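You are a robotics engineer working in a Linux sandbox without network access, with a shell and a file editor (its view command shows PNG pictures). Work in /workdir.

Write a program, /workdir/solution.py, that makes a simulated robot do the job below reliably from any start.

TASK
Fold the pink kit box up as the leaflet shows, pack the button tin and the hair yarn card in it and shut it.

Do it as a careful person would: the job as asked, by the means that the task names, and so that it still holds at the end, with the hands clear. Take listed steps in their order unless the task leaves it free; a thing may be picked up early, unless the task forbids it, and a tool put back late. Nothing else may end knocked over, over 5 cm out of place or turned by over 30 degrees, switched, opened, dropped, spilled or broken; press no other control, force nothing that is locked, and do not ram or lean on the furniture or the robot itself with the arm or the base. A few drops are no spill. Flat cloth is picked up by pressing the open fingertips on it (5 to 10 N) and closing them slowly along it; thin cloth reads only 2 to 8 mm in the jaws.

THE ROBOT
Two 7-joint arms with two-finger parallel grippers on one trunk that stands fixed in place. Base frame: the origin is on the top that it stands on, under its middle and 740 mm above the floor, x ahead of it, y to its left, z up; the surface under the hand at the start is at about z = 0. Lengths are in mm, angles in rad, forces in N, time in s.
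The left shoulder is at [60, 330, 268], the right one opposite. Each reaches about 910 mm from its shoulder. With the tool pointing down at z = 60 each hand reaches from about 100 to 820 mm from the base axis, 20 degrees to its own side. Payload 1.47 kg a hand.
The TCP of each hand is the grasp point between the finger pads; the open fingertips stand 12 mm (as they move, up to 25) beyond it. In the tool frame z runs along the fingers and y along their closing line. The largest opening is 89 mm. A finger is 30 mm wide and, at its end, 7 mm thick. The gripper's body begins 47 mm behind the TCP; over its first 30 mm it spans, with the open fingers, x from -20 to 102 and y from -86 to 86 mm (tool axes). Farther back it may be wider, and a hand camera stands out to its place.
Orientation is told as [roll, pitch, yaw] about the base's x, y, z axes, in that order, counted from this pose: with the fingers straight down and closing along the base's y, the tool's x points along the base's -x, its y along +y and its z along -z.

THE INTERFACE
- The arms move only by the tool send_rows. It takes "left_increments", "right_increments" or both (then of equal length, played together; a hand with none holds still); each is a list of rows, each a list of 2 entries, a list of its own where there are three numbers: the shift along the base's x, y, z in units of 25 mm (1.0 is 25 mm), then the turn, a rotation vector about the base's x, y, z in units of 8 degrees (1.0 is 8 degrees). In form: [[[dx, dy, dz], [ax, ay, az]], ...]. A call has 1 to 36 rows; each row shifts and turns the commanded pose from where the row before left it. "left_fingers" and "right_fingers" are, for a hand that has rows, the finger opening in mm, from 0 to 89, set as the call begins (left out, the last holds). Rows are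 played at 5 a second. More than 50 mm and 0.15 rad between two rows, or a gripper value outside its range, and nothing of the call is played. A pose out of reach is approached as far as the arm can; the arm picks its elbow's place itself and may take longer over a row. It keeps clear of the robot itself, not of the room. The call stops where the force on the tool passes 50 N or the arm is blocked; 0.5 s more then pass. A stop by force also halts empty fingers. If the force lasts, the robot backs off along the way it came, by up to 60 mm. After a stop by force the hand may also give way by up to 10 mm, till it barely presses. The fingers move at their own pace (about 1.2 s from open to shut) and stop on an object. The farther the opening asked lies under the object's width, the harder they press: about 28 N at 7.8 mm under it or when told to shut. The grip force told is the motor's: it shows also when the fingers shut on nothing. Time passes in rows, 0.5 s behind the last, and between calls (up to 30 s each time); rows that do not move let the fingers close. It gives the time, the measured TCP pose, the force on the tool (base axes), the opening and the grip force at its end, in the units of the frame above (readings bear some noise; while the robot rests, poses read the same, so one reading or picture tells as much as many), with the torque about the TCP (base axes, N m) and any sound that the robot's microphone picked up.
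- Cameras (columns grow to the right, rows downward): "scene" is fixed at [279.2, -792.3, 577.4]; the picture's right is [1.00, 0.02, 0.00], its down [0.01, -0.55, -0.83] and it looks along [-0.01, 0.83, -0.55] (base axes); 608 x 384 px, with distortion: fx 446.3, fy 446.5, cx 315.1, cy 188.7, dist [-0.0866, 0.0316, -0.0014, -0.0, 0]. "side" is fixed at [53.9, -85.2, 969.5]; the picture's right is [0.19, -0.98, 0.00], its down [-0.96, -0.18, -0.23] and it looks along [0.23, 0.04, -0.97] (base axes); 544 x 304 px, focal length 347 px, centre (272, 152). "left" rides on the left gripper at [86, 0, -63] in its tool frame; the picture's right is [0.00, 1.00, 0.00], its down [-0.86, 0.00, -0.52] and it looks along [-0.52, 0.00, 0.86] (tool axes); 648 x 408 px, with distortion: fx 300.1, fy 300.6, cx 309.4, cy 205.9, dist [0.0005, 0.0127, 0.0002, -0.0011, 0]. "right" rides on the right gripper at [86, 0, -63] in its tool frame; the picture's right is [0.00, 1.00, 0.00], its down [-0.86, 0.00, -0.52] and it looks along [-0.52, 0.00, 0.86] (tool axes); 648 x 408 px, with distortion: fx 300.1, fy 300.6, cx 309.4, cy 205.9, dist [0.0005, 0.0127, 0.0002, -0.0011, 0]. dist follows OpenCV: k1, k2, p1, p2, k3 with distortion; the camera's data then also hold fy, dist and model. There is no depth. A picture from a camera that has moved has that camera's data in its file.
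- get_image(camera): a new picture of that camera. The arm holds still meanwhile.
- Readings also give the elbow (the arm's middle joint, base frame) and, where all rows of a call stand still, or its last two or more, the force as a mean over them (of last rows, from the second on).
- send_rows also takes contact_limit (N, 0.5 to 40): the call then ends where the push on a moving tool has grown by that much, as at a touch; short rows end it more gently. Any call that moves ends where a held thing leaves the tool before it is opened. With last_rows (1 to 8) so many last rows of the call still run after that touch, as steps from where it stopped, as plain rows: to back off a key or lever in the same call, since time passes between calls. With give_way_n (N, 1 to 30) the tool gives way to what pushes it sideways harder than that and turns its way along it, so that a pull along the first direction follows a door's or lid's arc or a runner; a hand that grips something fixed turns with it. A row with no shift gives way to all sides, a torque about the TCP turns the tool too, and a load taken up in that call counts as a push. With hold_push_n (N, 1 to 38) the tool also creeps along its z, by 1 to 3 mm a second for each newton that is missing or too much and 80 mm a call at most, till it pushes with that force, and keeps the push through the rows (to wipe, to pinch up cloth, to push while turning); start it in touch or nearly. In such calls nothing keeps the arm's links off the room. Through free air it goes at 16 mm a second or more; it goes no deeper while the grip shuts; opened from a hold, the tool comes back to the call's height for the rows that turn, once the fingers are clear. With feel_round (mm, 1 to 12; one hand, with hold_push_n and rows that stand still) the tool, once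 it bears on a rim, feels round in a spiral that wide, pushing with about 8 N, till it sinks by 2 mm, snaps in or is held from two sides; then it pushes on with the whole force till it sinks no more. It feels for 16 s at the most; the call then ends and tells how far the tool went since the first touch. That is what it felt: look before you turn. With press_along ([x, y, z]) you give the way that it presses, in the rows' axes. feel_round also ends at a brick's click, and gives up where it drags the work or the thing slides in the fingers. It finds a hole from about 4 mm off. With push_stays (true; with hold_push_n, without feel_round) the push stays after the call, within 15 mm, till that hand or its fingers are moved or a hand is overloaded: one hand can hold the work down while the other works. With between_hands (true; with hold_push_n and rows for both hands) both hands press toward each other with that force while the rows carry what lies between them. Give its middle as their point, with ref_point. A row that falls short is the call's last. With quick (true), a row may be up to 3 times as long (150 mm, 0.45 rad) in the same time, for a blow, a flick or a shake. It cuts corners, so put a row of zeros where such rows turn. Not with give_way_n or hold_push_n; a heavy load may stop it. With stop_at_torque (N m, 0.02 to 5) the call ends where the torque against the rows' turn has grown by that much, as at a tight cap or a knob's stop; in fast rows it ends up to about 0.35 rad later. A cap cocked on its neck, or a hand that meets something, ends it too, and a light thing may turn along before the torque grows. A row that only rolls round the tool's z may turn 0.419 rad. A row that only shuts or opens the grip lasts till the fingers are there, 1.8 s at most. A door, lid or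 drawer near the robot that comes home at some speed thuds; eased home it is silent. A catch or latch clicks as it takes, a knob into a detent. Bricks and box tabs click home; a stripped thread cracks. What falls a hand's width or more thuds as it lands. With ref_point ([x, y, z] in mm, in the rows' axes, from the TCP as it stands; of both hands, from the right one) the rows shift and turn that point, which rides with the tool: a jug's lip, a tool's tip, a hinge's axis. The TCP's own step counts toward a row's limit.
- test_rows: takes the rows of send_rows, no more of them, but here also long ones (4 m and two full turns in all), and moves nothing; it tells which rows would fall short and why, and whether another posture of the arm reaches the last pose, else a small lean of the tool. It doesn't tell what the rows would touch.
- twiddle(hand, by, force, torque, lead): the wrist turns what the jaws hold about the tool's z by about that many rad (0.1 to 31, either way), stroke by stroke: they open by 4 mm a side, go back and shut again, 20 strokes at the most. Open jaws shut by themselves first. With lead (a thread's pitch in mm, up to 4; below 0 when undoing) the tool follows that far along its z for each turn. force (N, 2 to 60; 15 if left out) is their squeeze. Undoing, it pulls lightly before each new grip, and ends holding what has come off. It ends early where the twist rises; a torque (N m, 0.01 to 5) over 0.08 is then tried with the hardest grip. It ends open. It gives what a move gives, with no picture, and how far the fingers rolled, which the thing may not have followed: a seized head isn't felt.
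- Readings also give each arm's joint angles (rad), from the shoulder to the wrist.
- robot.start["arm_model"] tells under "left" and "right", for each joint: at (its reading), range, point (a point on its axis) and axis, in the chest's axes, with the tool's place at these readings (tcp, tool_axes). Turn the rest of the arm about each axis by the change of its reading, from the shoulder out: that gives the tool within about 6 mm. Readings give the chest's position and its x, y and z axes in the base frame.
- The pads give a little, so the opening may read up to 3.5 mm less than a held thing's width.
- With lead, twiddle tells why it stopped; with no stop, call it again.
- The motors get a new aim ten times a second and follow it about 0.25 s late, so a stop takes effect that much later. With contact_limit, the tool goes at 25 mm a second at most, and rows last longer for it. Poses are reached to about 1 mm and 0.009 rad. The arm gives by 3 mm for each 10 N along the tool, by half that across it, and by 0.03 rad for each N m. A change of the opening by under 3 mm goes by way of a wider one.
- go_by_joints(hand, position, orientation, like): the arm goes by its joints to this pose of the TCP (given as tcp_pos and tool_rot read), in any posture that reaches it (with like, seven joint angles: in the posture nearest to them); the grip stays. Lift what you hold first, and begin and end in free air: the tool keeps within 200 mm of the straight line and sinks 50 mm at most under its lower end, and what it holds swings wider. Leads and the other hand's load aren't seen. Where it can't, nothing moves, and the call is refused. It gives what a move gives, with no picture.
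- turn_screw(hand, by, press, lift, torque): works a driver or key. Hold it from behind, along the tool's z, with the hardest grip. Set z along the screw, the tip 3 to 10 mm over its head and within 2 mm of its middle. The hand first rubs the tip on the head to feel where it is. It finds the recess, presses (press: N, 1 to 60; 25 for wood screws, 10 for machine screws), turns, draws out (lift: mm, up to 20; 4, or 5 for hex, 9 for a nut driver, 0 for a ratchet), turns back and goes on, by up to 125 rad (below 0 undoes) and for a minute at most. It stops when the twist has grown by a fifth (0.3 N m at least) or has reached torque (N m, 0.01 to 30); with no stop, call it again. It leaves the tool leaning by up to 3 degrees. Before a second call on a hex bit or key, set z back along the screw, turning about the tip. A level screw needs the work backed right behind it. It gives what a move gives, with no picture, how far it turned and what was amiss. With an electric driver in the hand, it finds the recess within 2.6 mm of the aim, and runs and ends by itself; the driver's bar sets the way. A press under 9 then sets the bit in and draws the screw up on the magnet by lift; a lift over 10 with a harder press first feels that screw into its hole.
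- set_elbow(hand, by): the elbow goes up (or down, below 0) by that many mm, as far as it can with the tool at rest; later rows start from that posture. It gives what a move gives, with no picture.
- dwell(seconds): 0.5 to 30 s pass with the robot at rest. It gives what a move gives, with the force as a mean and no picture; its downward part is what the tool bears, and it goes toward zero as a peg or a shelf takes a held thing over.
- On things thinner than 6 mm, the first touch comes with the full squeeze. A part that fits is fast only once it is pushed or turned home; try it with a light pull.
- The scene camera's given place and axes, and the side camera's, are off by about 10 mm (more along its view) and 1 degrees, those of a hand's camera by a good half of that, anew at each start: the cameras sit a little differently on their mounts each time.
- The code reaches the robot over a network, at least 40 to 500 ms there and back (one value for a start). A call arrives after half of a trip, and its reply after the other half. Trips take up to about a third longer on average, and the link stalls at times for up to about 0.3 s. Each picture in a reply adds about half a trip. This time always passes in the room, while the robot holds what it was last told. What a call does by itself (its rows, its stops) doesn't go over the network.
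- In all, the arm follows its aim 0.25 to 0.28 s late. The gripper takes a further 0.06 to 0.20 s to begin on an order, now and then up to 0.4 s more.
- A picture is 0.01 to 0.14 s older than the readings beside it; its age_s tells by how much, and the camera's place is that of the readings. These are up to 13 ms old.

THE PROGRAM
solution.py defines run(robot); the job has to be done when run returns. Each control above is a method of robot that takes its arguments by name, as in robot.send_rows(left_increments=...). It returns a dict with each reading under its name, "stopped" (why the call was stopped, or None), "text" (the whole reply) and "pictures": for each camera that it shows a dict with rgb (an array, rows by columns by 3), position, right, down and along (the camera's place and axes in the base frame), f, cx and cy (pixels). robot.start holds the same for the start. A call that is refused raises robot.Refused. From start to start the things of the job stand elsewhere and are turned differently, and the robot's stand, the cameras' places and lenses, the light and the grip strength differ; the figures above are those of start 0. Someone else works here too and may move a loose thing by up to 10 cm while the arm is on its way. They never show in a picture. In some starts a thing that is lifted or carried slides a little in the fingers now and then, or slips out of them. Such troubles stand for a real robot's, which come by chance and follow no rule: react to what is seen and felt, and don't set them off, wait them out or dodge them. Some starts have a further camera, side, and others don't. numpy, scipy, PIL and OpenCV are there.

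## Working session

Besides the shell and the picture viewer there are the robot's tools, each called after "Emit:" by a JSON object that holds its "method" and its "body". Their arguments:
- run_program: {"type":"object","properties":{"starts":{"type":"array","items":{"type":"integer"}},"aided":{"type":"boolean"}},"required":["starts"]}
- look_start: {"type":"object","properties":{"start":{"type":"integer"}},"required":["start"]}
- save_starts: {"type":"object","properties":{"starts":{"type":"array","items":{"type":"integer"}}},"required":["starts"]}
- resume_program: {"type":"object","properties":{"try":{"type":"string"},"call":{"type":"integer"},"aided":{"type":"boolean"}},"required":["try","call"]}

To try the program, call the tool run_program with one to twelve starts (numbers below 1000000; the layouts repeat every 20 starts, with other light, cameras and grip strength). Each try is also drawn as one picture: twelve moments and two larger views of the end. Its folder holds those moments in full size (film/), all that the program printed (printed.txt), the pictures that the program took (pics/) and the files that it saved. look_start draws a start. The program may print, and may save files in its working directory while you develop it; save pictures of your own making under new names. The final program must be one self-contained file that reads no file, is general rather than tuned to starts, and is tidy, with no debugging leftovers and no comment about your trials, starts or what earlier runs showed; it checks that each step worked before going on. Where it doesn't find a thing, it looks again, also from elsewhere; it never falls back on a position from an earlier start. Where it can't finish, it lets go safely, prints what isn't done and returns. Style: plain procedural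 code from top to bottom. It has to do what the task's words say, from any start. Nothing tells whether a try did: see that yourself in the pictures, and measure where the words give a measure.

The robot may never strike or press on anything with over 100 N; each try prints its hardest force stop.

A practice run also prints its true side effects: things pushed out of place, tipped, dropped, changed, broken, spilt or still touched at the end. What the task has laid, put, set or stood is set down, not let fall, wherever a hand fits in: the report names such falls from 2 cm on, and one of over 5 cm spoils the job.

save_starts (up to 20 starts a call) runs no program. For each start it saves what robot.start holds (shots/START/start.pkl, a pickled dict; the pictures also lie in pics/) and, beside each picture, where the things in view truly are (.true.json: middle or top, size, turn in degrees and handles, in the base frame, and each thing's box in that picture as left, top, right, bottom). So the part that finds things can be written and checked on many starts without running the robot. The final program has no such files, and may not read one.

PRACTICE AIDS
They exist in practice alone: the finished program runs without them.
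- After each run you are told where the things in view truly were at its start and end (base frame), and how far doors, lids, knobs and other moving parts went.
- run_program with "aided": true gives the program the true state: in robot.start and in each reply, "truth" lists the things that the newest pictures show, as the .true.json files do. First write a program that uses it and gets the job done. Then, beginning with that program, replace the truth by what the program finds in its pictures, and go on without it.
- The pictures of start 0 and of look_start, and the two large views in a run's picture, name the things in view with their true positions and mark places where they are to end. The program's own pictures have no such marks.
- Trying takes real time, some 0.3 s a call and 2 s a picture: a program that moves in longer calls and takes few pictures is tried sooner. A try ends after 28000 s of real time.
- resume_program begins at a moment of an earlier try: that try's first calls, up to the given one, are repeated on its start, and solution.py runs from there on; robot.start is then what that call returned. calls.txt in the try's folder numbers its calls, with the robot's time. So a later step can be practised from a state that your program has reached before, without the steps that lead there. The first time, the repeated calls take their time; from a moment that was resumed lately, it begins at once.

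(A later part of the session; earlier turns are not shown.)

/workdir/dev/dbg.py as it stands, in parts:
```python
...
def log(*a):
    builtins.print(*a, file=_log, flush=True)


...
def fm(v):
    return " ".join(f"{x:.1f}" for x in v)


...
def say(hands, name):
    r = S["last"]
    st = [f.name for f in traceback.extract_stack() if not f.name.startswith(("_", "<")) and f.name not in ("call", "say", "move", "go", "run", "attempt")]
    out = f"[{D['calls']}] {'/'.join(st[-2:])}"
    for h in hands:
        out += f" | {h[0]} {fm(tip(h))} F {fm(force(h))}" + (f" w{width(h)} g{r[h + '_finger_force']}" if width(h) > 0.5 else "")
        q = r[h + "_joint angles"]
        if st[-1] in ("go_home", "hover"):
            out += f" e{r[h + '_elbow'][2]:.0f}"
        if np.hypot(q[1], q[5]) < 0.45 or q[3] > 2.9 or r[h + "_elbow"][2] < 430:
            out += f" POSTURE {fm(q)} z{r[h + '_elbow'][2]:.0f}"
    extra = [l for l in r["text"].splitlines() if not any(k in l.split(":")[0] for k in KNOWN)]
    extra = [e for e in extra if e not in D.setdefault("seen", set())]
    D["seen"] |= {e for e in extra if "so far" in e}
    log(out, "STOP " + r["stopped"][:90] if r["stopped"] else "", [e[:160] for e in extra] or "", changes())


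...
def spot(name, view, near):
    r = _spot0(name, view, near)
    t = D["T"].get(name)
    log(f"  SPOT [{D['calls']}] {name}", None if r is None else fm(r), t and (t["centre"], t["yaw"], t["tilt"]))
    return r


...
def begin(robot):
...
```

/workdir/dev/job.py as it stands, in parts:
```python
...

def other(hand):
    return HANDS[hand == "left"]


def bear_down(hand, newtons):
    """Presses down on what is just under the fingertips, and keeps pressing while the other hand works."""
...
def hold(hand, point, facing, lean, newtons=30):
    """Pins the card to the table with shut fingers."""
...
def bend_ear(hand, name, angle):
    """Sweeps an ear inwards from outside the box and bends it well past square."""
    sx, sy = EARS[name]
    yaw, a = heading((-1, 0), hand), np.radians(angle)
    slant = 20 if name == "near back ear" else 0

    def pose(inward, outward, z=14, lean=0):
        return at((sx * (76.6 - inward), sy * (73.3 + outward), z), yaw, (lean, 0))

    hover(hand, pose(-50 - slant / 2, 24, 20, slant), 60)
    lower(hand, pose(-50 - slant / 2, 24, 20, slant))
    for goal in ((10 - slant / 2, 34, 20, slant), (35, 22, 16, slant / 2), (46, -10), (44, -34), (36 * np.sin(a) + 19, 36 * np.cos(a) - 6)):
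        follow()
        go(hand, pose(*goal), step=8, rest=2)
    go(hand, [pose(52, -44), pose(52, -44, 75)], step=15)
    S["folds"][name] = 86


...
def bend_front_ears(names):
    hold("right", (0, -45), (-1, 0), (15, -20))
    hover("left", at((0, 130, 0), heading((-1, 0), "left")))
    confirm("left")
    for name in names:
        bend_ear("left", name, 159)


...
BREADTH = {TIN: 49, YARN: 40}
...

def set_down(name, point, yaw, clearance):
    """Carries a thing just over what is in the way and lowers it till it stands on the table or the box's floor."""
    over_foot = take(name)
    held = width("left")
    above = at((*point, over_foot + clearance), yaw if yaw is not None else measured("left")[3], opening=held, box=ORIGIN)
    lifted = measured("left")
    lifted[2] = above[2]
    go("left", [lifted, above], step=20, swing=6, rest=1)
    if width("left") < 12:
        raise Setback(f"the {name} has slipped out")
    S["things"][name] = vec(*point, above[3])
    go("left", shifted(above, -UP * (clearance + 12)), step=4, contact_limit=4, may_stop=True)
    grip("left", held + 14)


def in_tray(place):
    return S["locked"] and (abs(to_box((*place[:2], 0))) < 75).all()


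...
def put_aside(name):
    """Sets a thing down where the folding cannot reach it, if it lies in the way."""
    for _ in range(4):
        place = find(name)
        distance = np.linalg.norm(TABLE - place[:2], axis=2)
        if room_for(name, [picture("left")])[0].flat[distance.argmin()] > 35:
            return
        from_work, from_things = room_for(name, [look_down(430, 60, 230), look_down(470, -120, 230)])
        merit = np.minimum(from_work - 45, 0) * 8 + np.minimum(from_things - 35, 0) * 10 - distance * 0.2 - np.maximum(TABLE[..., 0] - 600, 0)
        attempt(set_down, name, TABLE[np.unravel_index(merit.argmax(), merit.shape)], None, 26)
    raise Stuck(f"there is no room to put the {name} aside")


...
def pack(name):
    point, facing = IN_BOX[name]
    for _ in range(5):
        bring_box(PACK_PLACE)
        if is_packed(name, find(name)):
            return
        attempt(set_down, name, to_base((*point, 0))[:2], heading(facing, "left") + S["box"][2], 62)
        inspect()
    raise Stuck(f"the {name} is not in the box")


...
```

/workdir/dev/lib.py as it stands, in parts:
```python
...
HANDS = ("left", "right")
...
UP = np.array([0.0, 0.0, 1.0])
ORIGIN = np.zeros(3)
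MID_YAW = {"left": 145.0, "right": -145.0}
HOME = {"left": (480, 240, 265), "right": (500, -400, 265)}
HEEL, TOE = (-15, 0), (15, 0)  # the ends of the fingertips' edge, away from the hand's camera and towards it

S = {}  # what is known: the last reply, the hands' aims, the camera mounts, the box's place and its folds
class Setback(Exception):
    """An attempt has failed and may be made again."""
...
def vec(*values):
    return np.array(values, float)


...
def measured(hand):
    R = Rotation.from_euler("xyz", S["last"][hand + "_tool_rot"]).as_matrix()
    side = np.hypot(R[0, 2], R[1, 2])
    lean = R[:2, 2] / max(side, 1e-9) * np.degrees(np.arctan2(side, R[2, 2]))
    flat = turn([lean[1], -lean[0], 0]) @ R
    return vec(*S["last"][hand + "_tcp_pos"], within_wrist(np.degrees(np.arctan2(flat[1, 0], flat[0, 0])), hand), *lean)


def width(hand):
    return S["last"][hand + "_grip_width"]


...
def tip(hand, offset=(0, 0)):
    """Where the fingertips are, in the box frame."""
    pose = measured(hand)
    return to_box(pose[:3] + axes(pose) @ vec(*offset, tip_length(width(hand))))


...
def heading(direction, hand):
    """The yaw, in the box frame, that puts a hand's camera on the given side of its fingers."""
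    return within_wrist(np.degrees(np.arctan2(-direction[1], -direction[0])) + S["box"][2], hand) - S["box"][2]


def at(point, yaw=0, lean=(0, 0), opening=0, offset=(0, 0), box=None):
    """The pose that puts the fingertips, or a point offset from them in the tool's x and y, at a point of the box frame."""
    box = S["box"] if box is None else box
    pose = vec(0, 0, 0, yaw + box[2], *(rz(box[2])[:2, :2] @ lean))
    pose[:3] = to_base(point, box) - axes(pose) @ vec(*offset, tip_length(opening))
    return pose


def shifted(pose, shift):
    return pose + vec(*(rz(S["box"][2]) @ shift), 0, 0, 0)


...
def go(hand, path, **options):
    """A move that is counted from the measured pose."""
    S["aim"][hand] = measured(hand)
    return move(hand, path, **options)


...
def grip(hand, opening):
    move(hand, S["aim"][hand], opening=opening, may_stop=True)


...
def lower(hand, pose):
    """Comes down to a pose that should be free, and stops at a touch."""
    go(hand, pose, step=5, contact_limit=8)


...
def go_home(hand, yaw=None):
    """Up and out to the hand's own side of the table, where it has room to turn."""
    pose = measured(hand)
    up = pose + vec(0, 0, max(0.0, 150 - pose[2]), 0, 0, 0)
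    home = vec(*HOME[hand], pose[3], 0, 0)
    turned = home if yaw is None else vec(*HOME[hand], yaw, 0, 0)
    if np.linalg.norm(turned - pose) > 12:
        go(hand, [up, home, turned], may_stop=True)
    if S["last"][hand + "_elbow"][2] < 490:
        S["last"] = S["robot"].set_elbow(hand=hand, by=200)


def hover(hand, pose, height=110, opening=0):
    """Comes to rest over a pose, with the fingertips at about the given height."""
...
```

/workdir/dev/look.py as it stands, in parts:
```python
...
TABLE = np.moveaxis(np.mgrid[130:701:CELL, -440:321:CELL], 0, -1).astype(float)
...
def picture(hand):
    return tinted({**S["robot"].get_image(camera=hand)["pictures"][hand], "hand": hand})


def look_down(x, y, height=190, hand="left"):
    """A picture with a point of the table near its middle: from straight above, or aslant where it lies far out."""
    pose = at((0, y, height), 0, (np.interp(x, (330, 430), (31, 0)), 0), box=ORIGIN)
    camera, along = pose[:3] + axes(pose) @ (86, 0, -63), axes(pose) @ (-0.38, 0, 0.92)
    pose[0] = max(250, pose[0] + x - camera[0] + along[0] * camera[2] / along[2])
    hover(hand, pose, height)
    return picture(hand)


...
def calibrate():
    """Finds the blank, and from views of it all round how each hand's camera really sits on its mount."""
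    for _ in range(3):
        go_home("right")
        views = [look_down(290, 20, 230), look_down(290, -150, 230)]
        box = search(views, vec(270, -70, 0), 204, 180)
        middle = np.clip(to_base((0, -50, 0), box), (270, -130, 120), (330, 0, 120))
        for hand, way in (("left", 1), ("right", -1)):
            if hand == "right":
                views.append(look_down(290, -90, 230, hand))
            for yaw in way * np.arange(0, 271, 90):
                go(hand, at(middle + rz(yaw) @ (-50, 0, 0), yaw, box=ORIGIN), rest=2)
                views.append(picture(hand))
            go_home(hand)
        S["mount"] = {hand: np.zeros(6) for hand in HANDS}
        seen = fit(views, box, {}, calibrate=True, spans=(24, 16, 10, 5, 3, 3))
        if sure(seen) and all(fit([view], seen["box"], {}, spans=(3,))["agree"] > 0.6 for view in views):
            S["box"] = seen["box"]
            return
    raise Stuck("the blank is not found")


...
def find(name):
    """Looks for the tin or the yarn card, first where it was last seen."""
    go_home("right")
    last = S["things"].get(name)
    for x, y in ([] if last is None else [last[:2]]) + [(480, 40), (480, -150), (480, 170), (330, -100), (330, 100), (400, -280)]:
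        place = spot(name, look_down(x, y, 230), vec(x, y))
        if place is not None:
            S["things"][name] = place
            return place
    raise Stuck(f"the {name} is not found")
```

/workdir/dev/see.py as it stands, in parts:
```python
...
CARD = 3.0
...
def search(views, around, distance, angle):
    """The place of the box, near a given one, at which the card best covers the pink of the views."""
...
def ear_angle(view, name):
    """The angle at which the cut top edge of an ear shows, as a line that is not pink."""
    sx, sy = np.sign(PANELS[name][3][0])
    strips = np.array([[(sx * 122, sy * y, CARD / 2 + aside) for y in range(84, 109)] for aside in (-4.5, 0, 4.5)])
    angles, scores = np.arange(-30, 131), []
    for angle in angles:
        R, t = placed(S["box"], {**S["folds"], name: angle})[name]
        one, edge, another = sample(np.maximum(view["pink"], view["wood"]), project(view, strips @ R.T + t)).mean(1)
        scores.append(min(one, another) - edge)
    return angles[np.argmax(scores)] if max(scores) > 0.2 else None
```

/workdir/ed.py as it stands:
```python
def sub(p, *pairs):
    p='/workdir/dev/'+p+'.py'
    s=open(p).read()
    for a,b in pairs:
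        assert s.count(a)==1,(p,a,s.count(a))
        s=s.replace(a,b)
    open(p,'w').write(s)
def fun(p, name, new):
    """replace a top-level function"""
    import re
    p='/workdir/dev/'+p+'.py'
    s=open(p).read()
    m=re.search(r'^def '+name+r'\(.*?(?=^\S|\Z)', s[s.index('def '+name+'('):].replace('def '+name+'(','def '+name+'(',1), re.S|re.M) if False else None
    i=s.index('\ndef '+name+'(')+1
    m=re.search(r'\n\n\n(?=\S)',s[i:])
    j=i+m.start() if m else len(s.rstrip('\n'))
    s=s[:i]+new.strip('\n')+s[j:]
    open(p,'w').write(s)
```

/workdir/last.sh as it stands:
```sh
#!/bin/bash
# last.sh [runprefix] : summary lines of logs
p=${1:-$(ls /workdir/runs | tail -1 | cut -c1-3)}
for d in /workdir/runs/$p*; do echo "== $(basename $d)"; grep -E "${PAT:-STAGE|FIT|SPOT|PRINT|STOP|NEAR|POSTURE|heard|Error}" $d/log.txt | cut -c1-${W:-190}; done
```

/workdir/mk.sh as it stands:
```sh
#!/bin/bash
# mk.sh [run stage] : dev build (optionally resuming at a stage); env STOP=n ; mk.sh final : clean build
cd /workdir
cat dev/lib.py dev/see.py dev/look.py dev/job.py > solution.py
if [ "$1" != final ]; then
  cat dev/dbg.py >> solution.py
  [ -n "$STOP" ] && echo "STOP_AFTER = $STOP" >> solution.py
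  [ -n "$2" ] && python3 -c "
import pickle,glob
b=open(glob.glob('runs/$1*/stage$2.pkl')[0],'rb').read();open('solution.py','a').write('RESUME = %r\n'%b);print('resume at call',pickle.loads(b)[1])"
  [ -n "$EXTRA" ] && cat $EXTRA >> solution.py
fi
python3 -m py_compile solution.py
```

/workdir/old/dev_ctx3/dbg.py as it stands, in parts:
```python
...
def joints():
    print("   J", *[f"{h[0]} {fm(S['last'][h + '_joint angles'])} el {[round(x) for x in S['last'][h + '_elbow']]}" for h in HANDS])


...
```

View /workdir/v/m.png

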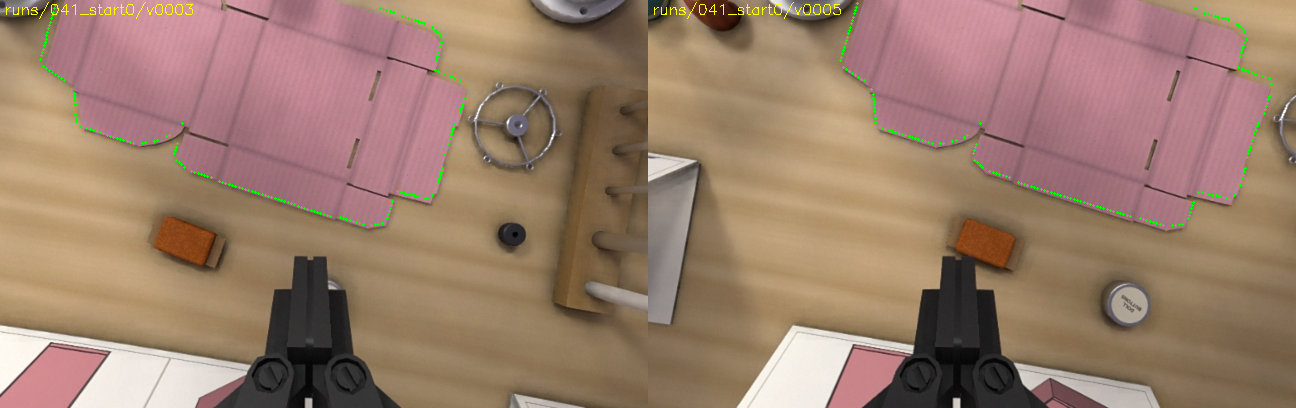

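```bash
cd /workdir; python3 - <<'E'
exec(open('/workdir/ed.py').read())
sub('look',('''    for _ in range(3):
        go_home("right")
        views = [look_down(290, 20, 230), look_down(290, -150, 230)]
        box = search(views, vec(270, -70, 0), 204, 180)
''','''    for half_turn in (0, 180, 0):
        go_home("right")
        views = [look_down(240, 20, 230), look_down(240, -150, 230)]
        box = search(views, vec(270, -70, half_turn), 204, 90)
'''),('look_down(290, -90, 230, hand)','look_down(240, -90, 230, hand)'))
sub('see',('return angles[np.argmax(scores)] if','return float(angles[np.argmax(scores)]) if'))
sub('lib',('''    if S["last"][hand + "_elbow"][2] < 490:
        S["last"] = S["robot"].set_elbow(hand=hand, by=200)
''','''    joints = S["last"][hand + "_joint angles"]
    if abs(joints[2]) > 0.45:
        S["last"] = S["robot"].go_by_joints(hand=hand, position=S["last"][hand + "_tcp_pos"], orientation=S["last"][hand + "_tool_rot"],
                                            like=[joints[0] + joints[2], 0, 0, 2.1, 0, 1.1, joints[6]])
'''))
sub('job',('hold("right", (0, -45), (-1, 0), (15, -20))','hold("right", (0, -56), (-1, 0), (15, -20))'),
('slant = 20 if name == "near back ear" else 0','slant = {"near front ear": 12, "near back ear": 20}.get(name, 0)'))
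sub('dbg',('''out += f" e{r[h + '_elbow'][2]:.0f}"''','''out += f" j {fm(q[:3])}"'''))
E
cat > /tmp/x.py <<'E'
def run(robot):
    begin(robot)
    def j(h): log(h, S["last"]["time"], S["last"][h+"_joint angles"], S["last"][h+"_elbow"], fm(measured(h)))
    for h in HANDS:
        j(h); go_home(h); j(h)
    for x,y in ((240,20),(240,-150),(330,-150),(480,-150),(400,-280),(480,170),(240,-150)):
        hover("left", at((x,y,230),0,(np.interp(x, (330, 430), (31, 0)),0),box=ORIGIN),230); j("left")
    go_home("left",270); j("left"); go_home("left",0); j("left")
    go_home("right",-270); j("right"); go_home("right",0); j("right")
E
EXTRA=/tmp/x.py ./mk.sh
```

```text
(no output)
```

Emit:
{"method": "resume_program", "body": {"try": "041_start0", "call": 26}}

```text
start 0: the program crashed; ended at 83 s after 7 calls; force stops 0; side effects: none; picture: runs/042_start0/film.png
truly, at the start (base frame, mm): pink kit box middle [216.0, 17.0, 2.0], turned 163.0 degrees; button tin middle [448.0, 39.0, 10.0], turned -126.0 degrees; pink kit box inside top [216.0, 15.0, 3.0], turned 163.0 degrees; hair yarn card middle [381.0, -122.0, 10.0], turned -110.0 degrees; kit box leaflet middle [607.0, -152.0, 133.0], turned -99.0 degrees; pink kit box left front ear middle [342.0, 85.0, 2.0], turned to -0.0 degrees (shut 90.0, open 0.0); thumb nut middle [370.0, 255.0, 8.0], turned -99.0 degrees; white mast rod middle [428.0, 337.0, 53.0], turned -99.0 degrees; thick mast rod middle [374.0, 345.0, 54.0], turned -99.0 degrees; pink kit box inner wall middle [261.0, 164.0, 2.0], turned to 0.0 degrees (shut 90.0, open 0.0); pink kit box wall top middle [253.0, 139.0, 2.0], turned to -0.0 degrees (shut 90.0, open 0.0); pink kit box left back ear middle [282.0, -108.0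, 2.0], turned to 0.0 degrees (shut 90.0, open 0.0); pink kit box left side middle [312.0, -12.0, 2.0], turned to -0.0 degrees (shut 90.0, open 0.0); pink kit box front wall middle [246.0, 113.0, 2.0], turned to -0.0 degrees (shut 90.0, open 0.0); spool pin middle [320.0, 354.0, 40.0], turned -99.0 degrees; pink kit box left lid wing middle [244.0, -199.0, 2.0], turned to 0.0 degrees (shut 90.0, open 0.0)
truly, at the end (base frame, mm): pink kit box middle [216.0, 17.0, 2.0], turned 163.0 degrees; button tin middle [448.0, 39.0, 10.0], turned -126.0 degrees; pink kit box inside top [216.0, 15.0, 3.0], turned 163.0 degrees; hair yarn card middle [381.0, -122.0, 10.0], turned -110.0 degrees; kit box leaflet middle [607.0, -152.0, 133.0], turned -99.0 degrees; pink kit box left back ear middle [282.0, -108.0, 2.0], turned to 0.0 degrees (shut 90.0, open 0.0); pink kit box left lid wing middle [244.0, -199.0, 2.0], turned to 0.0 degrees (shut 90.0, open 0.0); pink kit box left side middle [312.0, -12.0, 2.0], turned to -0.0 degrees (shut 90.0, open 0.0); bead doll leaflet middle [352.0, -679.0, 133.0], turned -99.0 degrees; pink kit box lid middle [159.0, -170.0, 2.0], turned to 0.0 degrees (shut 90.0, open 0.0); pink kit box back wall middle [186.0, -79.0, 2.0], turned to -0.0 degrees (shut 90.0, open 0.0); pink kit box lid flap middle [132.0, -256.0, 2.0], turned to 0.0 degrees (shut 90.0, open 0.0); pink kit box left front ear middle [342.0, 85.0, 2.0], turned to -0.0 degrees (shut 90.0, open 0.0); doll wig middle [114.0, -434.0, 17.0], turned -124.0 degrees; pink kit box right lid wing middle [72.0, -146.0, 2.0], turned to 0.0 degrees (shut 90.0, open 0.0)
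truly, parts that move: pink kit box left front ear turns from 90 (shut) to 0 (open) degrees: -0 at the start, -0 to -0 on the way, -0 at the end; pink kit box inner wall turns from 90 (shut) to 0 (open) degrees: 0 at the start, 0 to 0 on the way, 0 at the end; pink kit box wall top turns from 90 (shut) to 0 (open) degrees: -0 at the start, -0 to -0 on the way, -0 at the end; pink kit box left back ear turns from 90 (shut) to 0 (open) degrees: 0 at the start, 0 to 0 on the way, 0 at the end; pink kit box left side turns from 90 (shut) to 0 (open) degrees: -0 at the start, -0 to -0 on the way, -0 at the end; pink kit box front wall turns from 90 (shut) to 0 (open) degrees: -0 at the start, -0 to -0 on the way, -0 at the end; pink kit box left lid wing turns from 90 (shut) to 0 (open) degrees: 0 at the start, 0 to 0 on the way, 0 at the end; pink kit box back wall turns from 90 (shut) to 0 (open) degrees: -0 at the start, -0 to -0 on the way, -0 at the end
Traceback (most recent call last):
  File "solution.py", line 1294, in run
    hover("left", at((x,y,230),0,(np.interp(x, (330, 430), (31, 0)),0),box=ORIGIN),230); j("left")
    ~~~~~^^^^^^^^^^^^^^^^^^^^^^^^^^^^^^^^^^^^^^^^^^^^^^^^^^^^^^^^^^^^^^^^^^^^^^^^^^^^^^
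  File "solution.py", line 197, in hover
    go(hand, [start, over], rest=2, opening=opening)
    ~~^^^^^^^^^^^^^^^^^^^^^^^^^^^^^^^^^^^^^^^^^^^^^^
  File "solution.py", line 144, in go
    return move(hand, path, **options)
  File "solution.py", line 1222, in move
    return _move0(hand, path, **k)
  File "solution.py", line 136, in move
    raise Setback(f"the {hand} hand was stopped: {reply['stopped'] or 'out of reach'}")
<run_path>.Setback: the left hand was stopped: out of reach
```

```bash
cd /workdir; cut -c1-210 runs/042*/log.txt
```

```text
left 68.3 [1.529, -0.463, -1.133, 2.086, -0.431, 1.286, -2.574] [101.9, 440.7, 538.9] 478.6 240.5 266.3 -0.0 -0.1 0.3
[1] go_home | l 478.7 240.6 241.5 F -0.5 -0.2 0.2 j 0.6 -0.2 -0.4   
left 70.3 [0.613, -0.176, -0.379, 2.108, -0.063, 1.196, -2.878] [68.3, 347.5, 564.7] 478.7 240.8 265.9 0.1 -0.1 0.4
right 70.3 [0.621, -0.143, -0.735, 2.042, -0.101, 1.206, 1.497] [75.8, -357.1, 563.3] 500.0 -398.4 267.1 -269.9 0.0 -0.1
[2] go_home | r 500.2 -398.3 242.3 F 0.1 0.6 0.8 j -0.1 -0.1 -0.0   
right 72.1 [-0.136, -0.105, -0.019, 2.046, 0.002, 1.197, 1.415] [80.6, -336.1, 565.8] 500.1 -398.4 266.7 -270.0 -0.2 -0.2
[3] hover | l 237.9 18.8 235.0 F -0.6 -0.9 0.1 j 0.9 -0.1 -0.1   
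left 75.0 [0.857, -0.073, -0.077, 2.056, 0.363, 1.566, -2.443] [82.7, 308.5, 562.3] 250.5 18.7 255.9 -0.3 31.1 -0.2
[4] hover | l 240.6 -150.2 231.5 F 0.3 -0.6 0.2 j 0.9 0.4 0.1   
left 77.3 [0.942, 0.374, 0.051, 1.517, 0.426, 1.569, -2.222] [152.5, 202.8, 522.0] 253.1 -150.2 252.4 -0.1 31.0 -0.1
[5] hover | l 330.2 -148.0 235.7 F 0.4 -0.1 0.3 j 0.9 0.6 -0.0   
left 79.2 [0.86, 0.593, -0.014, 1.166, 0.414, 1.745, -2.292] [196.0, 173.5, 482.5] 342.7 -147.9 256.6 0.3 31.0 0.2
[6] hover | l 480.7 -151.5 228.6 F 0.5 -0.3 -0.1 j 1.0 0.6 -0.2   
left 81.4 [0.953, 0.628, -0.166, 1.098, 0.101, 1.426, -2.34] [190.3, 157.1, 472.9] 480.8 -151.5 253.0 -0.1 0.2 -0.0
[7] hover | l 432.0 -224.6 228.7 F -0.2 0.9 0.3 j 1.0 1.0 -0.1 POSTURE 1.0 1.0 -0.1 0.4 0.1 1.8 -2.2 z374  ['left hand out of reach, approached as far as the arm can: row 4 (row 4: the arm is stretched; short b
```

```bash
cd /workdir; python3 - <<'E'
exec(open('/workdir/ed.py').read())
sub('lib',('''like=[joints[0] + joints[2], 0, 0, 2.1, 0, 1.1, joints[6]])''','''like=[*EASY_JOINTS[hand], joints[6]])'''),
('''HEEL, TOE''','''EASY_JOINTS = {"left": (0.2, 0, 0, 2.1, 0, 1.1), "right": (-0.15, 0, 0, 2.1, 0, 1.1)}  # at home, with the elbow up
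SHOULDER = {"left": (60, 330), "right": (60, -330)}
HEEL, TOE'''),
('''        S["last"] = S["robot"].go_by_joints(hand=hand, position=S["last"][hand + "_tcp_pos"], orientation=S["last"][hand + "_tool_rot"],
                                            like=[*EASY_JOINTS[hand], joints[6]])
''','''        here = {"position": S["last"][hand + "_tcp_pos"], "orientation": S["last"][hand + "_tool_rot"]}
        S["last"] = S["robot"].go_by_joints(hand=hand, like=[*EASY_JOINTS[hand], joints[6]], **here)
'''),
('''def width(hand):''','''def other(hand):
    return HANDS[hand == "left"]


def width(hand):'''))
sub('job',('''def other(hand):
    return HANDS[hand == "left"]


''',''))
sub('look',('pose = at((0, y, height), 0,','pose = at((0, max(y, -200), height), 0,'),(', (330, 100), (400, -280)]',', (330, 100), (400, -200)]'))
fun('job','take','''
def hand_for(place):
    return "left" if np.linalg.norm(place[:2] - SHOULDER["left"]) < 630 else "right"


def take(hand, name):
    """Picks a thing up across its breadth; gives the height of the fingertips over its underside."""
    place, opening, way = S["things"][name], BREADTH[name] + 26, np.sign(MID_YAW[hand])
    go_home(other(hand))
    for height in (120, 70):
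        yaw = way * max((way * place[2] + 22) % 180 - 22, -18)
        hover(hand, at((*place[:2], 0), yaw, box=ORIGIN), height, opening)
        seen = spot(name, picture(hand), place)
        if seen is None or np.linalg.norm(seen[:2] - place[:2]) > 25:
            raise Setback(f"the {name} is not where it was seen")
        place = S["things"][name] = seen
    floor = CARD * in_tray(place)
    hover(hand, at((*place[:2], 0), yaw, box=ORIGIN), 55 if floor else 35, opening)
    lower(hand, at((*place[:2], 5 + floor), yaw, opening=BREADTH[name], box=ORIGIN))
    grip(hand, 0)
    if width(hand) < 12:
        raise Setback(f"the {name} is not in the fingers")
    return tip(hand)[2] - floor
''')
fun('job','set_down','''
def set_down(name, point, facing, clearance):
    """Carries a thing just over what is in the way and lowers it till it stands on the table or the box's floor."""
    hand = hand_for(S["things"][name])
    over_foot = take(hand, name)
    lifted, held = measured(hand), width(hand)
    yaw = lifted[3] if facing is None else heading(facing, hand) + S["box"][2]
    above = at((*point, over_foot + clearance), yaw, opening=held, box=ORIGIN)
    lifted[2] = above[2]
    go(hand, [lifted, above], step=20, swing=6, rest=1)
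    if width(hand) < 12:
        raise Setback(f"the {name} has slipped out")
    S["things"][name] = vec(*point, yaw)
    go(hand, shifted(above, -UP * (clearance + 12)), step=4, contact_limit=4, may_stop=True)
    grip(hand, held + 14)
''')
sub('job',('''        merit = np.minimum(from_work - 45, 0) * 8 + np.minimum(from_things - 35, 0) * 10 - distance * 0.2 - np.maximum(TABLE[..., 0] - 600, 0)
''','''        stretch = np.linalg.norm(TABLE - SHOULDER[hand_for(place)], axis=2) - 680
        merit = np.minimum(from_work - 45, 0) + np.minimum(from_things - 35, 0) - np.maximum(stretch, 0) - distance / 50
'''),('heading(facing, "left") + S["box"][2], 62)','facing, 58)'))
E
./mk.sh
```

```text
(no output)
```

Emit:
{"method": "run_program", "body": {"starts": [7,0,3], "aided": true}}

```text
start 7: the program ran to its end; ended at 1074 s after 458 calls; force stops 2, the hardest at 50 N; side effects: none; picture: runs/043_start7/film.png
truly, at the start (base frame, mm): pink kit box middle [283.0, -113.0, 2.0], turned 166.0 degrees; button tin middle [521.0, 6.0, 10.0], turned 100.0 degrees; pink kit box inside top [283.0, -114.0, 3.0], turned 166.0 degrees; hair yarn card middle [473.0, -210.0, 10.0], turned -64.0 degrees; kit box leaflet middle [678.0, -223.0, 133.0], turned -99.0 degrees; pink kit box inner wall middle [322.0, 36.0, 2.0], turned to 0.0 degrees (shut 90.0, open 0.0); pink kit box wall top middle [315.0, 11.0, 2.0], turned to -0.0 degrees (shut 90.0, open 0.0); pink kit box left lid wing middle [321.0, -327.0, 2.0], turned to 0.0 degrees (shut 90.0, open 0.0); pink kit box left front ear middle [406.0, -38.0, 2.0], turned to -0.0 degrees (shut 90.0, open 0.0); thumb nut middle [440.0, 184.0, 8.0], turned -99.0 degrees; pink kit box front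 wall middle [308.0, -15.0, 2.0], turned to -0.0 degrees (shut 90.0, open 0.0); thread guide ring middle [315.0, 189.0, 6.0], turned -99.0 degrees; pink kit box left back ear middle [355.0, -234.0, 2.0], turned to 0.0 degrees (shut 90.0, open 0.0); thick mast rod middle [445.0, 275.0, 54.0], turned -99.0 degrees; spool pin middle [390.0, 283.0, 40.0], turned -99.0 degrees; white mast rod middle [499.0, 266.0, 53.0], turned -99.0 degrees
truly, at the end (base frame, mm): pink kit box middle [385.0, -166.0, 2.0], turned -177.0 degrees; button tin middle [521.0, 6.0, 10.0], turned 100.0 degrees; pink kit box inside top [386.0, -168.0, 3.0], turned -177.0 degrees; hair yarn card middle [510.0, 114.0, 10.0], turned -64.0 degrees; thick mast rod middle [445.0, 275.0, 54.0], turned -99.0 degrees; white mast rod middle [499.0, 266.0, 53.0], turned -99.0 degrees; spool pin middle [390.0, 283.0, 40.0], turned -99.0 degrees; thumb nut middle [440.0, 184.0, 8.0], turned -99.0 degrees; pink kit box left lid wing middle [486.0, -359.0, 2.0], turned to 0.2 degrees (shut 90.0, open 0.0); spool pin middle [346.0, 290.0, 40.0], turned -99.0 degrees; pin block middle [400.0, 282.0, 10.0], turned -99.0 degrees; pink kit box lid flap middle [401.0, -451.0, 2.0], turned to 0.0 degrees (shut 90.0, open 0.0); pink kit box lid middle [396.0, -361.0, 2.0], turned to -0.0 degrees (shut 90.0, open 0.0); spool pin middle [301.0, 297.0, 40.0], turned -99.0 degrees; pink kit box left back ear middle [439.0, -239.0, 24.0], turned to 85.6 degrees (shut 90.0, open 0.0); kit box leaflet middle [678.0, -223.0, 133.0], turned -99.0 degrees
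truly, parts that move: pink kit box inner wall turns from 90 (shut) to 0 (open) degrees: 0 at the start, 0 to 4.3 on the way, 0.5 at the end; pink kit box wall top turns from 90 (shut) to 0 (open) degrees: -0 at the start, -0.9 to 4 on the way, -0.3 at the end; pink kit box left lid wing turns from 90 (shut) to 0 (open) degrees: 0 at the start, 0 to 0.2 on the way, 0.2 at the end; pink kit box left front ear turns from 90 (shut) to 0 (open) degrees: -0 at the start, -75.5 to 157.8 on the way, 83.4 at the end; pink kit box front wall turns from 90 (shut) to 0 (open) degrees: -0 at the start, -9.7 to 1.1 on the way, -0.1 at the end; pink kit box left back ear turns from 90 (shut) to 0 (open) degrees: 0 at the start, -75.4 to 159.9 on the way, 85.6 at the end; pink kit box right front ear turns from 90 (shut) to 0 (open) degrees: -0 at the start, -72.4 to 34.8 on the way, 1.4 at the end; pink kit box left side turns from 90 (shut) to 0 (open) degrees: -0 at the start, -0 to 160 on the way, 91.8 at the end
Setback: the left hand was stopped: stopped in row 7 (right hand): the force on the tool passed its limit at 50 N (the readings are from after the stop); the commanded pose is now the measured one
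Setback: the left hand was stopped: stopped in row 6 (right hand): the force on the tool passed its limit at 50 N (the readings are from after the stop); the commanded pose is now the measured one
Stopped: the ears do not stay folded in. Not done: fold the ears, lock the front wall, fold the wings and the flap, raise the back wall, pack the tin and the yarn card, shut the lid.

start 0: the program ran to its end; ended at 1714 s after 829 calls; force stops 1, the hardest at 50 N; side effects: none; picture: runs/043_start0/film.png
truly, at the start (base frame, mm): pink kit box middle [216.0, 17.0, 2.0], turned 163.0 degrees; button tin middle [448.0, 39.0, 10.0], turned -126.0 degrees; pink kit box inside top [216.0, 15.0, 3.0], turned 163.0 degrees; hair yarn card middle [381.0, -122.0, 10.0], turned -110.0 degrees; kit box leaflet middle [607.0, -152.0, 133.0], turned -99.0 degrees; pink kit box left front ear middle [342.0, 85.0, 2.0], turned to -0.0 degrees (shut 90.0, open 0.0); thumb nut middle [370.0, 255.0, 8.0], turned -99.0 degrees; white mast rod middle [428.0, 337.0, 53.0], turned -99.0 degrees; thick mast rod middle [374.0, 345.0, 54.0], turned -99.0 degrees; pink kit box inner wall middle [261.0, 164.0, 2.0], turned to 0.0 degrees (shut 90.0, open 0.0); pink kit box wall top middle [253.0, 139.0, 2.0], turned to -0.0 degrees (shut 90.0, open 0.0); pink kit box left back ear middle [282.0, -108.0, 2.0], turned to 0.0 degrees (shut 90.0, open 0.0); pink kit box left side middle [312.0, -12.0, 2.0], turned to -0.0 degrees (shut 90.0, open 0.0); pink kit box front wall middle [246.0, 113.0, 2.0], turned to -0.0 degrees (shut 90.0, open 0.0); spool pin middle [320.0, 354.0, 40.0], turned -99.0 degrees; pink kit box left lid wing middle [244.0, -199.0, 2.0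], turned to 0.0 degrees (shut 90.0, open 0.0)
truly, at the end (base frame, mm): pink kit box middle [303.0, -110.0, 2.0], turned -160.0 degrees; button tin middle [273.0, -123.0, 13.0], turned -105.0 degrees; pink kit box inside top [304.0, -112.0, 3.0], turned -160.0 degrees; hair yarn card middle [325.0, -106.0, 13.0], turned 110.0 degrees; white mast rod middle [428.0, 337.0, 53.0], turned -99.0 degrees; thick mast rod middle [374.0, 345.0, 54.0], turned -99.0 degrees; thumb nut middle [370.0, 255.0, 8.0], turned -99.0 degrees; spool pin middle [320.0, 354.0, 40.0], turned -99.0 degrees; pink kit box lid middle [332.0, -190.0, 107.0], turned to 54.6 degrees (shut 90.0, open 0.0); pink kit box left lid wing middle [395.0, -149.0, 105.0], turned to 86.8 degrees (shut 90.0, open 0.0); pin block middle [329.0, 352.0, 10.0], turned -99.0 degrees; pink kit box lid flap middle [319.0, -154.0, 169.0], turned to 92.8 degrees (shut 90.0, open 0.0); spool pin middle [275.0, 361.0, 40.0], turned -99.0 degrees; kit box leaflet middle [622.0, -149.0, 133.0], turned -96.0 degrees; thread stand leaflet middle [683.0, 453.0, 133.0], turned -99.0 degrees; thread guide ring middle [244.0, 260.0, 6.0], turned -99.0 degrees
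truly, parts that move: pink kit box left front ear turns from 90 (shut) to 0 (open) degrees: -0 at the start, -72.1 to 160.2 on the way, 89.6 at the end; pink kit box inner wall turns from 90 (shut) to 0 (open) degrees: 0 at the start, 0 to 129.9 on the way, 104 at the end; pink kit box wall top turns from 90 (shut) to 0 (open) degrees: -0 at the start, -1.2 to 81 on the way, 74.8 at the end; pink kit box left back ear turns from 90 (shut) to 0 (open) degrees: 0 at the start, -72.1 to 161.4 on the way, 88.1 at the end; pink kit box left side turns from 90 (shut) to 0 (open) degrees: -0 at the start, -0 to 159.1 on the way, 89.4 at the end; pink kit box front wall turns from 90 (shut) to 0 (open) degrees: -0 at the start, -10 to 90.6 on the way, 89.6 at the end; pink kit box left lid wing turns from 90 (shut) to 0 (open) degrees: 0 at the start, -0.2 to 152.3 on the way, 86.8 at the end; pink kit box back wall turns from 90 (shut) to 0 (open) degrees: -0 at the start, -6.5 to 90.6 on the way, 52 at the end
Setback: the left hand was stopped: stopped in row 5 (right hand): the force on the tool passed its limit at 50 N (the readings are from after the stop); the commanded pose is now the measured one
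Stopped: the lid is not shut. Not done: shut the lid.

start 3: the program ran to its end; ended at 108 s after 53 calls; force stops 0; side effects: none; picture: runs/043_start3/film.png
truly, at the start (base frame, mm): pink kit box middle [173.0, -74.0, 2.0], turned 148.0 degrees; button tin middle [429.0, 6.0, 10.0], turned -98.0 degrees; pink kit box inside top [172.0, -76.0, 3.0], turned 148.0 degrees; hair yarn card middle [323.0, -167.0, 10.0], turned -125.0 degrees; kit box leaflet middle [572.0, -188.0, 133.0], turned -99.0 degrees; pink kit box inner wall middle [255.0, 56.0, 2.0], turned to 0.0 degrees (shut 90.0, open 0.0); thumb nut middle [334.0, 220.0, 8.0], turned -99.0 degrees; pink kit box left front ear middle [313.0, -41.0, 2.0], turned to -0.0 degrees (shut 90.0, open 0.0); pink kit box wall top middle [241.0, 33.0, 2.0], turned to -0.0 degrees (shut 90.0, open 0.0); white mast rod middle [393.0, 301.0, 53.0], turned -99.0 degrees; pink kit box front wall middle [227.0, 11.0, 2.0], turned to -0.0 degrees (shut 90.0, open 0.0); thick mast rod middle [339.0, 310.0, 54.0], turned -99.0 degrees; spool pin middle [284.0, 319.0, 40.0], turned -99.0 degrees; thread guide ring middle [208.0, 224.0, 6.0], turned -99.0 degrees; pink kit box left side middle [258.0, -128.0, 2.0], turned to -0.0 degrees (shut 90.0, open 0.0); pink kit box right front ear middle [144.0, 66.0, 2.0], turned to -0.0 degrees (shut 90.0, open 0.0)
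truly, at the end (base frame, mm): pink kit box middle [173.0, -74.0, 2.0], turned 148.0 degrees; button tin middle [429.0, 6.0, 10.0], turned -98.0 degrees; pink kit box inside top [172.0, -76.0, 3.0], turned 148.0 degrees; hair yarn card middle [375.0, -226.0, 10.0], turned -128.0 degrees; white mast rod middle [393.0, 301.0, 53.0], turned -99.0 degrees; thick mast rod middle [339.0, 310.0, 54.0], turned -99.0 degrees; kit box leaflet middle [572.0, -188.0, 133.0], turned -99.0 degrees; thumb nut middle [334.0, 220.0, 8.0], turned -99.0 degrees; thread stand leaflet middle [648.0, 418.0, 133.0], turned -99.0 degrees; spool pin middle [284.0, 319.0, 40.0], turned -99.0 degrees; pin block middle [294.0, 317.0, 10.0], turned -99.0 degrees; spool pin middle [240.0, 326.0, 40.0], turned -99.0 degrees; spool pin middle [195.0, 333.0, 40.0], turned -99.0 degrees; thread guide ring middle [208.0, 224.0, 6.0], turned -99.0 degrees; pink kit box inner wall middle [255.0, 56.0, 2.0], turned to 0.0 degrees (shut 90.0, open 0.0); thread stand base middle [289.0, 475.0, 14.0], turned -99.0 degrees
truly, parts that move: pink kit box inner wall turns from 90 (shut) to 0 (open) degrees: 0 at the start, 0 to 0 on the way, 0 at the end; pink kit box left front ear turns from 90 (shut) to 0 (open) degrees: -0 at the start, -0 to -0 on the way, -0 at the end; pink kit box wall top turns from 90 (shut) to 0 (open) degrees: -0 at the start, -0 to -0 on the way, -0 at the end; pink kit box front wall turns from 90 (shut) to 0 (open) degrees: -0 at the start, -0 to -0 on the way, -0 at the end; pink kit box left side turns from 90 (shut) to 0 (open) degrees: -0 at the start, -0 to -0 on the way, -0 at the end; pink kit box right front ear turns from 90 (shut) to 0 (open) degrees: -0 at the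 start, -0 to -0 on the way, -0 at the end; pink kit box right side turns from 90 (shut) to 0 (open) degrees: -0 at the start, -0 to -0 on the way, -0 at the end; pink kit box left back ear turns from 90 (shut) to 0 (open) degrees: 0 at the start, 0 to 0 on the way, 0 at the end
Setback: the hair yarn card is not in the fingers
Stopped: the left hand was stopped: out of reach. Not done: clear the table, fold the sides, fold the ears, lock the front wall, fold the wings and the flap, raise the back wall, pack the tin and the yarn card, shut the lid.
```

```bash
cd /workdir; PAT="STAGE|PRINT|NEAR|STOP stopped in row .*limit|heard" W=200 ./last.sh 043; tail -8 runs/043_start3/log.txt | cut -c1-260
```

```text
== 043_start0
STAGE 0 calibrate at call 0 t=0.0 real -0 clock 00:02:54
STAGE 1 clear_table at call 28 t=54.1 real 57 clock 00:03:51
STAGE 2 fold_sides at call 75 t=142.0 real 170 clock 00:05:44
STAGE 3 fold_ears at call 181 t=352.8 real 625 clock 00:13:19
  NEAR left {'mast': (6, '0/7', [[88, 0, -68]])}
  NEAR left {'mast': (3, '3/5', [[88, 0, -68]])}
  NEAR left {'mast': (1, '0/7', [[88, 0, -68]])}
[286] bend_front_ears/bend_ear | l -30.1 51.7 9.2 F -0.9 0.5 -0.2 STOP stopped in row 5 (right hand): the force on the tool passed its limit at 50 N (the reading ['stops so far: 1, the hardest at 50 N
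PRINT Setback: the left hand was stopped: stopped in row 5 (right hand): the force on the tool passed its limit at 50 N (the readings are from after the stop); the commanded pose is now the measured o
  NEAR left {'mast': (4, '3/5', [[88, 0, -68]])}
  NEAR left {'mast': (3, '0/7', [[88, 0, -68]])}
  NEAR left {'mast': (5, '3/5', [[88, 0, -68]])}
STAGE 4 lock_front_wall at call 470 t=954.4 real 2096 clock 00:37:50
[530] press_tabs/nudge | r -45.2 72.4 50.8 F -6.0 -9.3 30.6  ['heard: click, click'] iw=99.5 wt=80.9
STAGE 5 fold_wings_and_flap at call 539 t=1094.0 real 2493 clock 00:44:27
STAGE 6 raise_back_wall at call 703 t=1404.4 real 3288 clock 00:57:43
STAGE 7 pack_both at call 734 t=1494.7 real 3515 clock 01:01:30
STAGE 8 shut_lid at call 786 t=1621.1 real 3742 clock 01:05:16
PRINT Stopped: the lid is not shut. Not done: shut the lid.
== 043_start3
STAGE 0 calibrate at call 0 t=0.0 real -0 clock 00:02:54
STAGE 1 clear_table at call 27 t=50.5 real 54 clock 00:03:49
PRINT Setback: the hair yarn card is not in the fingers
PRINT Stopped: the left hand was stopped: out of reach. Not done: clear the table, fold the sides, fold the ears, lock the front wall, fold the wings and the flap, raise the back wall, pack the tin an
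== 043_start7
STAGE 0 calibrate at call 0 t=0.0 real -0 clock 00:02:57
STAGE 1 clear_table at call 27 t=60.4 real 62 clock 00:03:58
STAGE 2 fold_sides at call 58 t=134.8 real 150 clock 00:05:26
STAGE 3 fold_ears at call 168 t=380.1 real 664 clock 00:14:00
  NEAR left {'mast': (4, '3/5', [[88, 0, -68]])}
  NEAR left {'mast': (6, '0/7', [[88, 0, -68]])}
  NEAR left {'mast': (4, '4/5', [[88, 0, -68]])}
  NEAR left {'mast': (5, '0/6', [[88, 0, -68]])}
[276] bend_front_ears/bend_ear | l -23.0 26.2 53.3 F 1.3 -1.2 2.8 STOP stopped in row 7 (right hand): the force on the tool passed its limit at 50 N (the reading ['stops so far: 1, the hardest at 50 N
PRINT Setback: the left hand was stopped: stopped in row 7 (right hand): the force on the tool passed its limit at 50 N (the readings are from after the stop); the commanded pose is now the measured o
  NEAR left {'mast': (4, '3/5', [[88, 0, -68]])}
[345] bend_front_ears/bend_ear | l -30.8 45.6 8.7 F -0.6 0.0 -0.1 STOP stopped in row 6 (right hand): the force on the tool passed its limit at 50 N (the reading ['stops so far: 2, the hardest at 50 N
PRINT Setback: the left hand was stopped: stopped in row 6 (right hand): the force on the tool passed its limit at 50 N (the readings are from after the stop); the commanded pose is now the measured o
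  NEAR left {'mast': (3, '3/5', [[88, 0, -68]])}
  NEAR left {'mast': (4, '0/6', [[88, 0, -68]])}
PRINT Stopped: the ears do not stay folded in. Not done: fold the ears, lock the front wall, fold the wings and the flap, raise the back wall, pack the tin and the yarn card, shut the lid.
[48] take/lower | l 177.3 4.1 8.6 F -1.2 -0.6 0.5 w65.9 g0.1   
[49] take/grip | l 177.3 4.0 3.9 F 0.0 -0.2 0.1   
PRINT Setback: the hair yarn card is not in the fingers
[50] put_aside/rise | l 177.3 5.0 90.2 F 1.4 0.0 -0.2   
[51] hover/go_home | l 91.5 425.6 239.7 F -0.6 -0.4 0.2 j 0.7 -0.2 -0.4   
[52] look_down/hover | l 237.3 60.2 234.7 F -0.4 0.3 0.1 j 0.8 1.1 -0.1 POSTURE 0.8 1.1 -0.1 0.4 0.4 2.1 -2.3 z366  ['left hand out of reach, approached as far as the arm can: row 12 (row 12: the arm is stretched; short by 16.0 mm and 0.017 rad)'] 
PRINT Stopped: the left hand was stopped: out of reach. Not done: clear the table, fold the sides, fold the ears, lock the front wall, fold the wings and the flap, raise the back wall, pack the tin and the yarn card, shut the lid.
[53] go_home | l 91.1 429.2 236.1 F 0.1 -0.2 -0.2 j 0.5 -0.2 -0.3   
```

```bash
cd /workdir; awk '/STAGE 3/{f=1} f' runs/043_start7/log.txt | head -36 | cut -c1-170
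```

```text
STAGE 3 fold_ears at call 168 t=380.1 real 664 clock 00:14:00
  SPOT [168] hair yarn card 507.6 116.8 116.6 ([510.0, 114.0, 10.0], -64.0, 0)
  SPOT [168] button tin 519.0 7.0 0.0 ([521.0, 6.0, 10.0], 100.0, 0)
[169] hold/go_home | l 186.6 339.0 240.6 F 0.3 -0.5 0.2 j 0.3 -0.2 -0.1   
[170] hover/go_home | r 206.5 -301.2 241.3 F 0.0 0.4 -0.6 j 1.6 -1.0 -1.2   
[171] hover/go_home | r 206.1 -301.3 241.4 F -1.0 -1.0 -0.3 j 1.4 -0.6 -1.3   
[172] hold/hover | r -0.4 -55.7 70.5 F 0.2 0.7 -0.2 j 1.5 -0.7 -1.3   
[173] hold/lower | r -0.0 -55.9 12.6 F 1.2 -0.4 0.8   
[174] hold/bear_down | r -0.1 -55.8 8.0 F 0.1 0.1 1.3 STOP stopped in row 3 (right hand): the force on the tool changed by as much as was asked; the   
[175] bear_down/nudge | r 0.3 -55.9 6.6 F -4.5 -2.9 17.8   
[176] press/nudge | r 0.4 -55.8 6.6 F -4.9 -1.6 22.3   
[177] hold/bear_down | r 0.5 -55.8 6.4 F -6.9 -2.9 29.7   
[178] bend_front_ears/hover | l -0.0 130.1 110.7 F 0.0 -0.6 -0.1 j 0.6 -0.2 0.3   
  FIT [179] confirm l 296.5 -100.8 1.1 err 1.5 0.6 1.3 ag 0.80 n97 d0.22 | 
[180] bend_ear/hover | l 127.0 97.4 57.9 F 0.5 -0.2 0.0 j 0.5 0.3 0.2   
[181] bend_ear/lower | l 127.3 97.3 20.6 F 0.0 0.1 1.1   
[182] bend_front_ears/bend_ear | l 65.3 107.7 20.3 F 0.4 0.5 0.0   ffe=45.7 fs=91.9
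[183] bend_front_ears/bend_ear | l 40.8 95.7 14.6 F 0.3 0.6 0.0   ffe=78.1
[184] bend_front_ears/bend_ear | l 31.9 63.0 15.6 F 0.1 0.8 0.4   ffe=121.9 fs=90.8
[185] bend_front_ears/bend_ear | l 32.4 39.9 12.9 F -0.3 0.4 -0.2   ffe=142.5 fs=88.6
[186] bend_front_ears/bend_ear | l 44.6 33.1 14.5 F -0.3 -0.2 0.0   ffe=157.8 fs=83.3
[187] bend_front_ears/bend_ear | l 24.5 28.8 74.3 F 0.1 -0.9 0.7   ffe=84.3 fs=82.1
[188] bend_ear/hover | l -133.1 98.5 62.4 F -0.8 0.1 0.1 j 0.7 -0.1 0.5   
  NEAR left {'mast': (4, '3/5', [[88, 0, -68]])}
[189] bend_ear/lower | l -131.6 95.8 17.7 F -0.3 0.1 0.6   
  NEAR left {'mast': (6, '0/7', [[88, 0, -68]])}
[190] bend_front_ears/bend_ear | l -75.1 108.8 20.6 F -4.8 0.2 2.1   nfe=12.4 fw=-1.4 iw=0.8 ns=103.3
[191] bend_front_ears/bend_ear | l -47.1 104.8 18.9 F -17.6 22.8 23.1   nfe=14.0 bw=2.4 fw=-8.9 wt=2.6 ns=126.9 fs=84.4 iw=4.3
[192] bend_front_ears/bend_ear | l -27.8 60.4 7.7 F -9.8 14.4 3.9   nfe=12.3 ns=99.3 bw=0.3 fw=-0.1 wt=-0.4 iw=1.5
[193] bend_front_ears/bend_ear | l -33.2 40.6 12.5 F -11.2 13.9 2.0   ns=110.0 fw=-2.8 wt=0.6
[194] bend_front_ears/bend_ear | l -39.1 28.6 16.3 F -4.8 6.2 1.0   ns=104.7 nfe=11.0 fw=-1.3
[195] bend_front_ears/bend_ear | l -24.2 26.7 78.1 F -0.1 -0.2 0.3   ns=91.1 nfe=-7.1 fw=0.7
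[196] fold_ears/rise | l -25.1 25.0 89.7 F -0.8 -0.2 -0.1   
[197] fold_ears/go_home | l 181.0 340.9 241.2 F 0.3 -0.6 0.7 j 0.4 -0.2 -0.2   
[198] fold_ears/rise | r -10.2 -51.7 80.8 F -0.2 -0.4 0.2   
[199] fold_ears/go_home | r 189.1 -299.7 239.5 F -0.6 0.6 -0.4 j 1.4 -0.6 -1.3   
```

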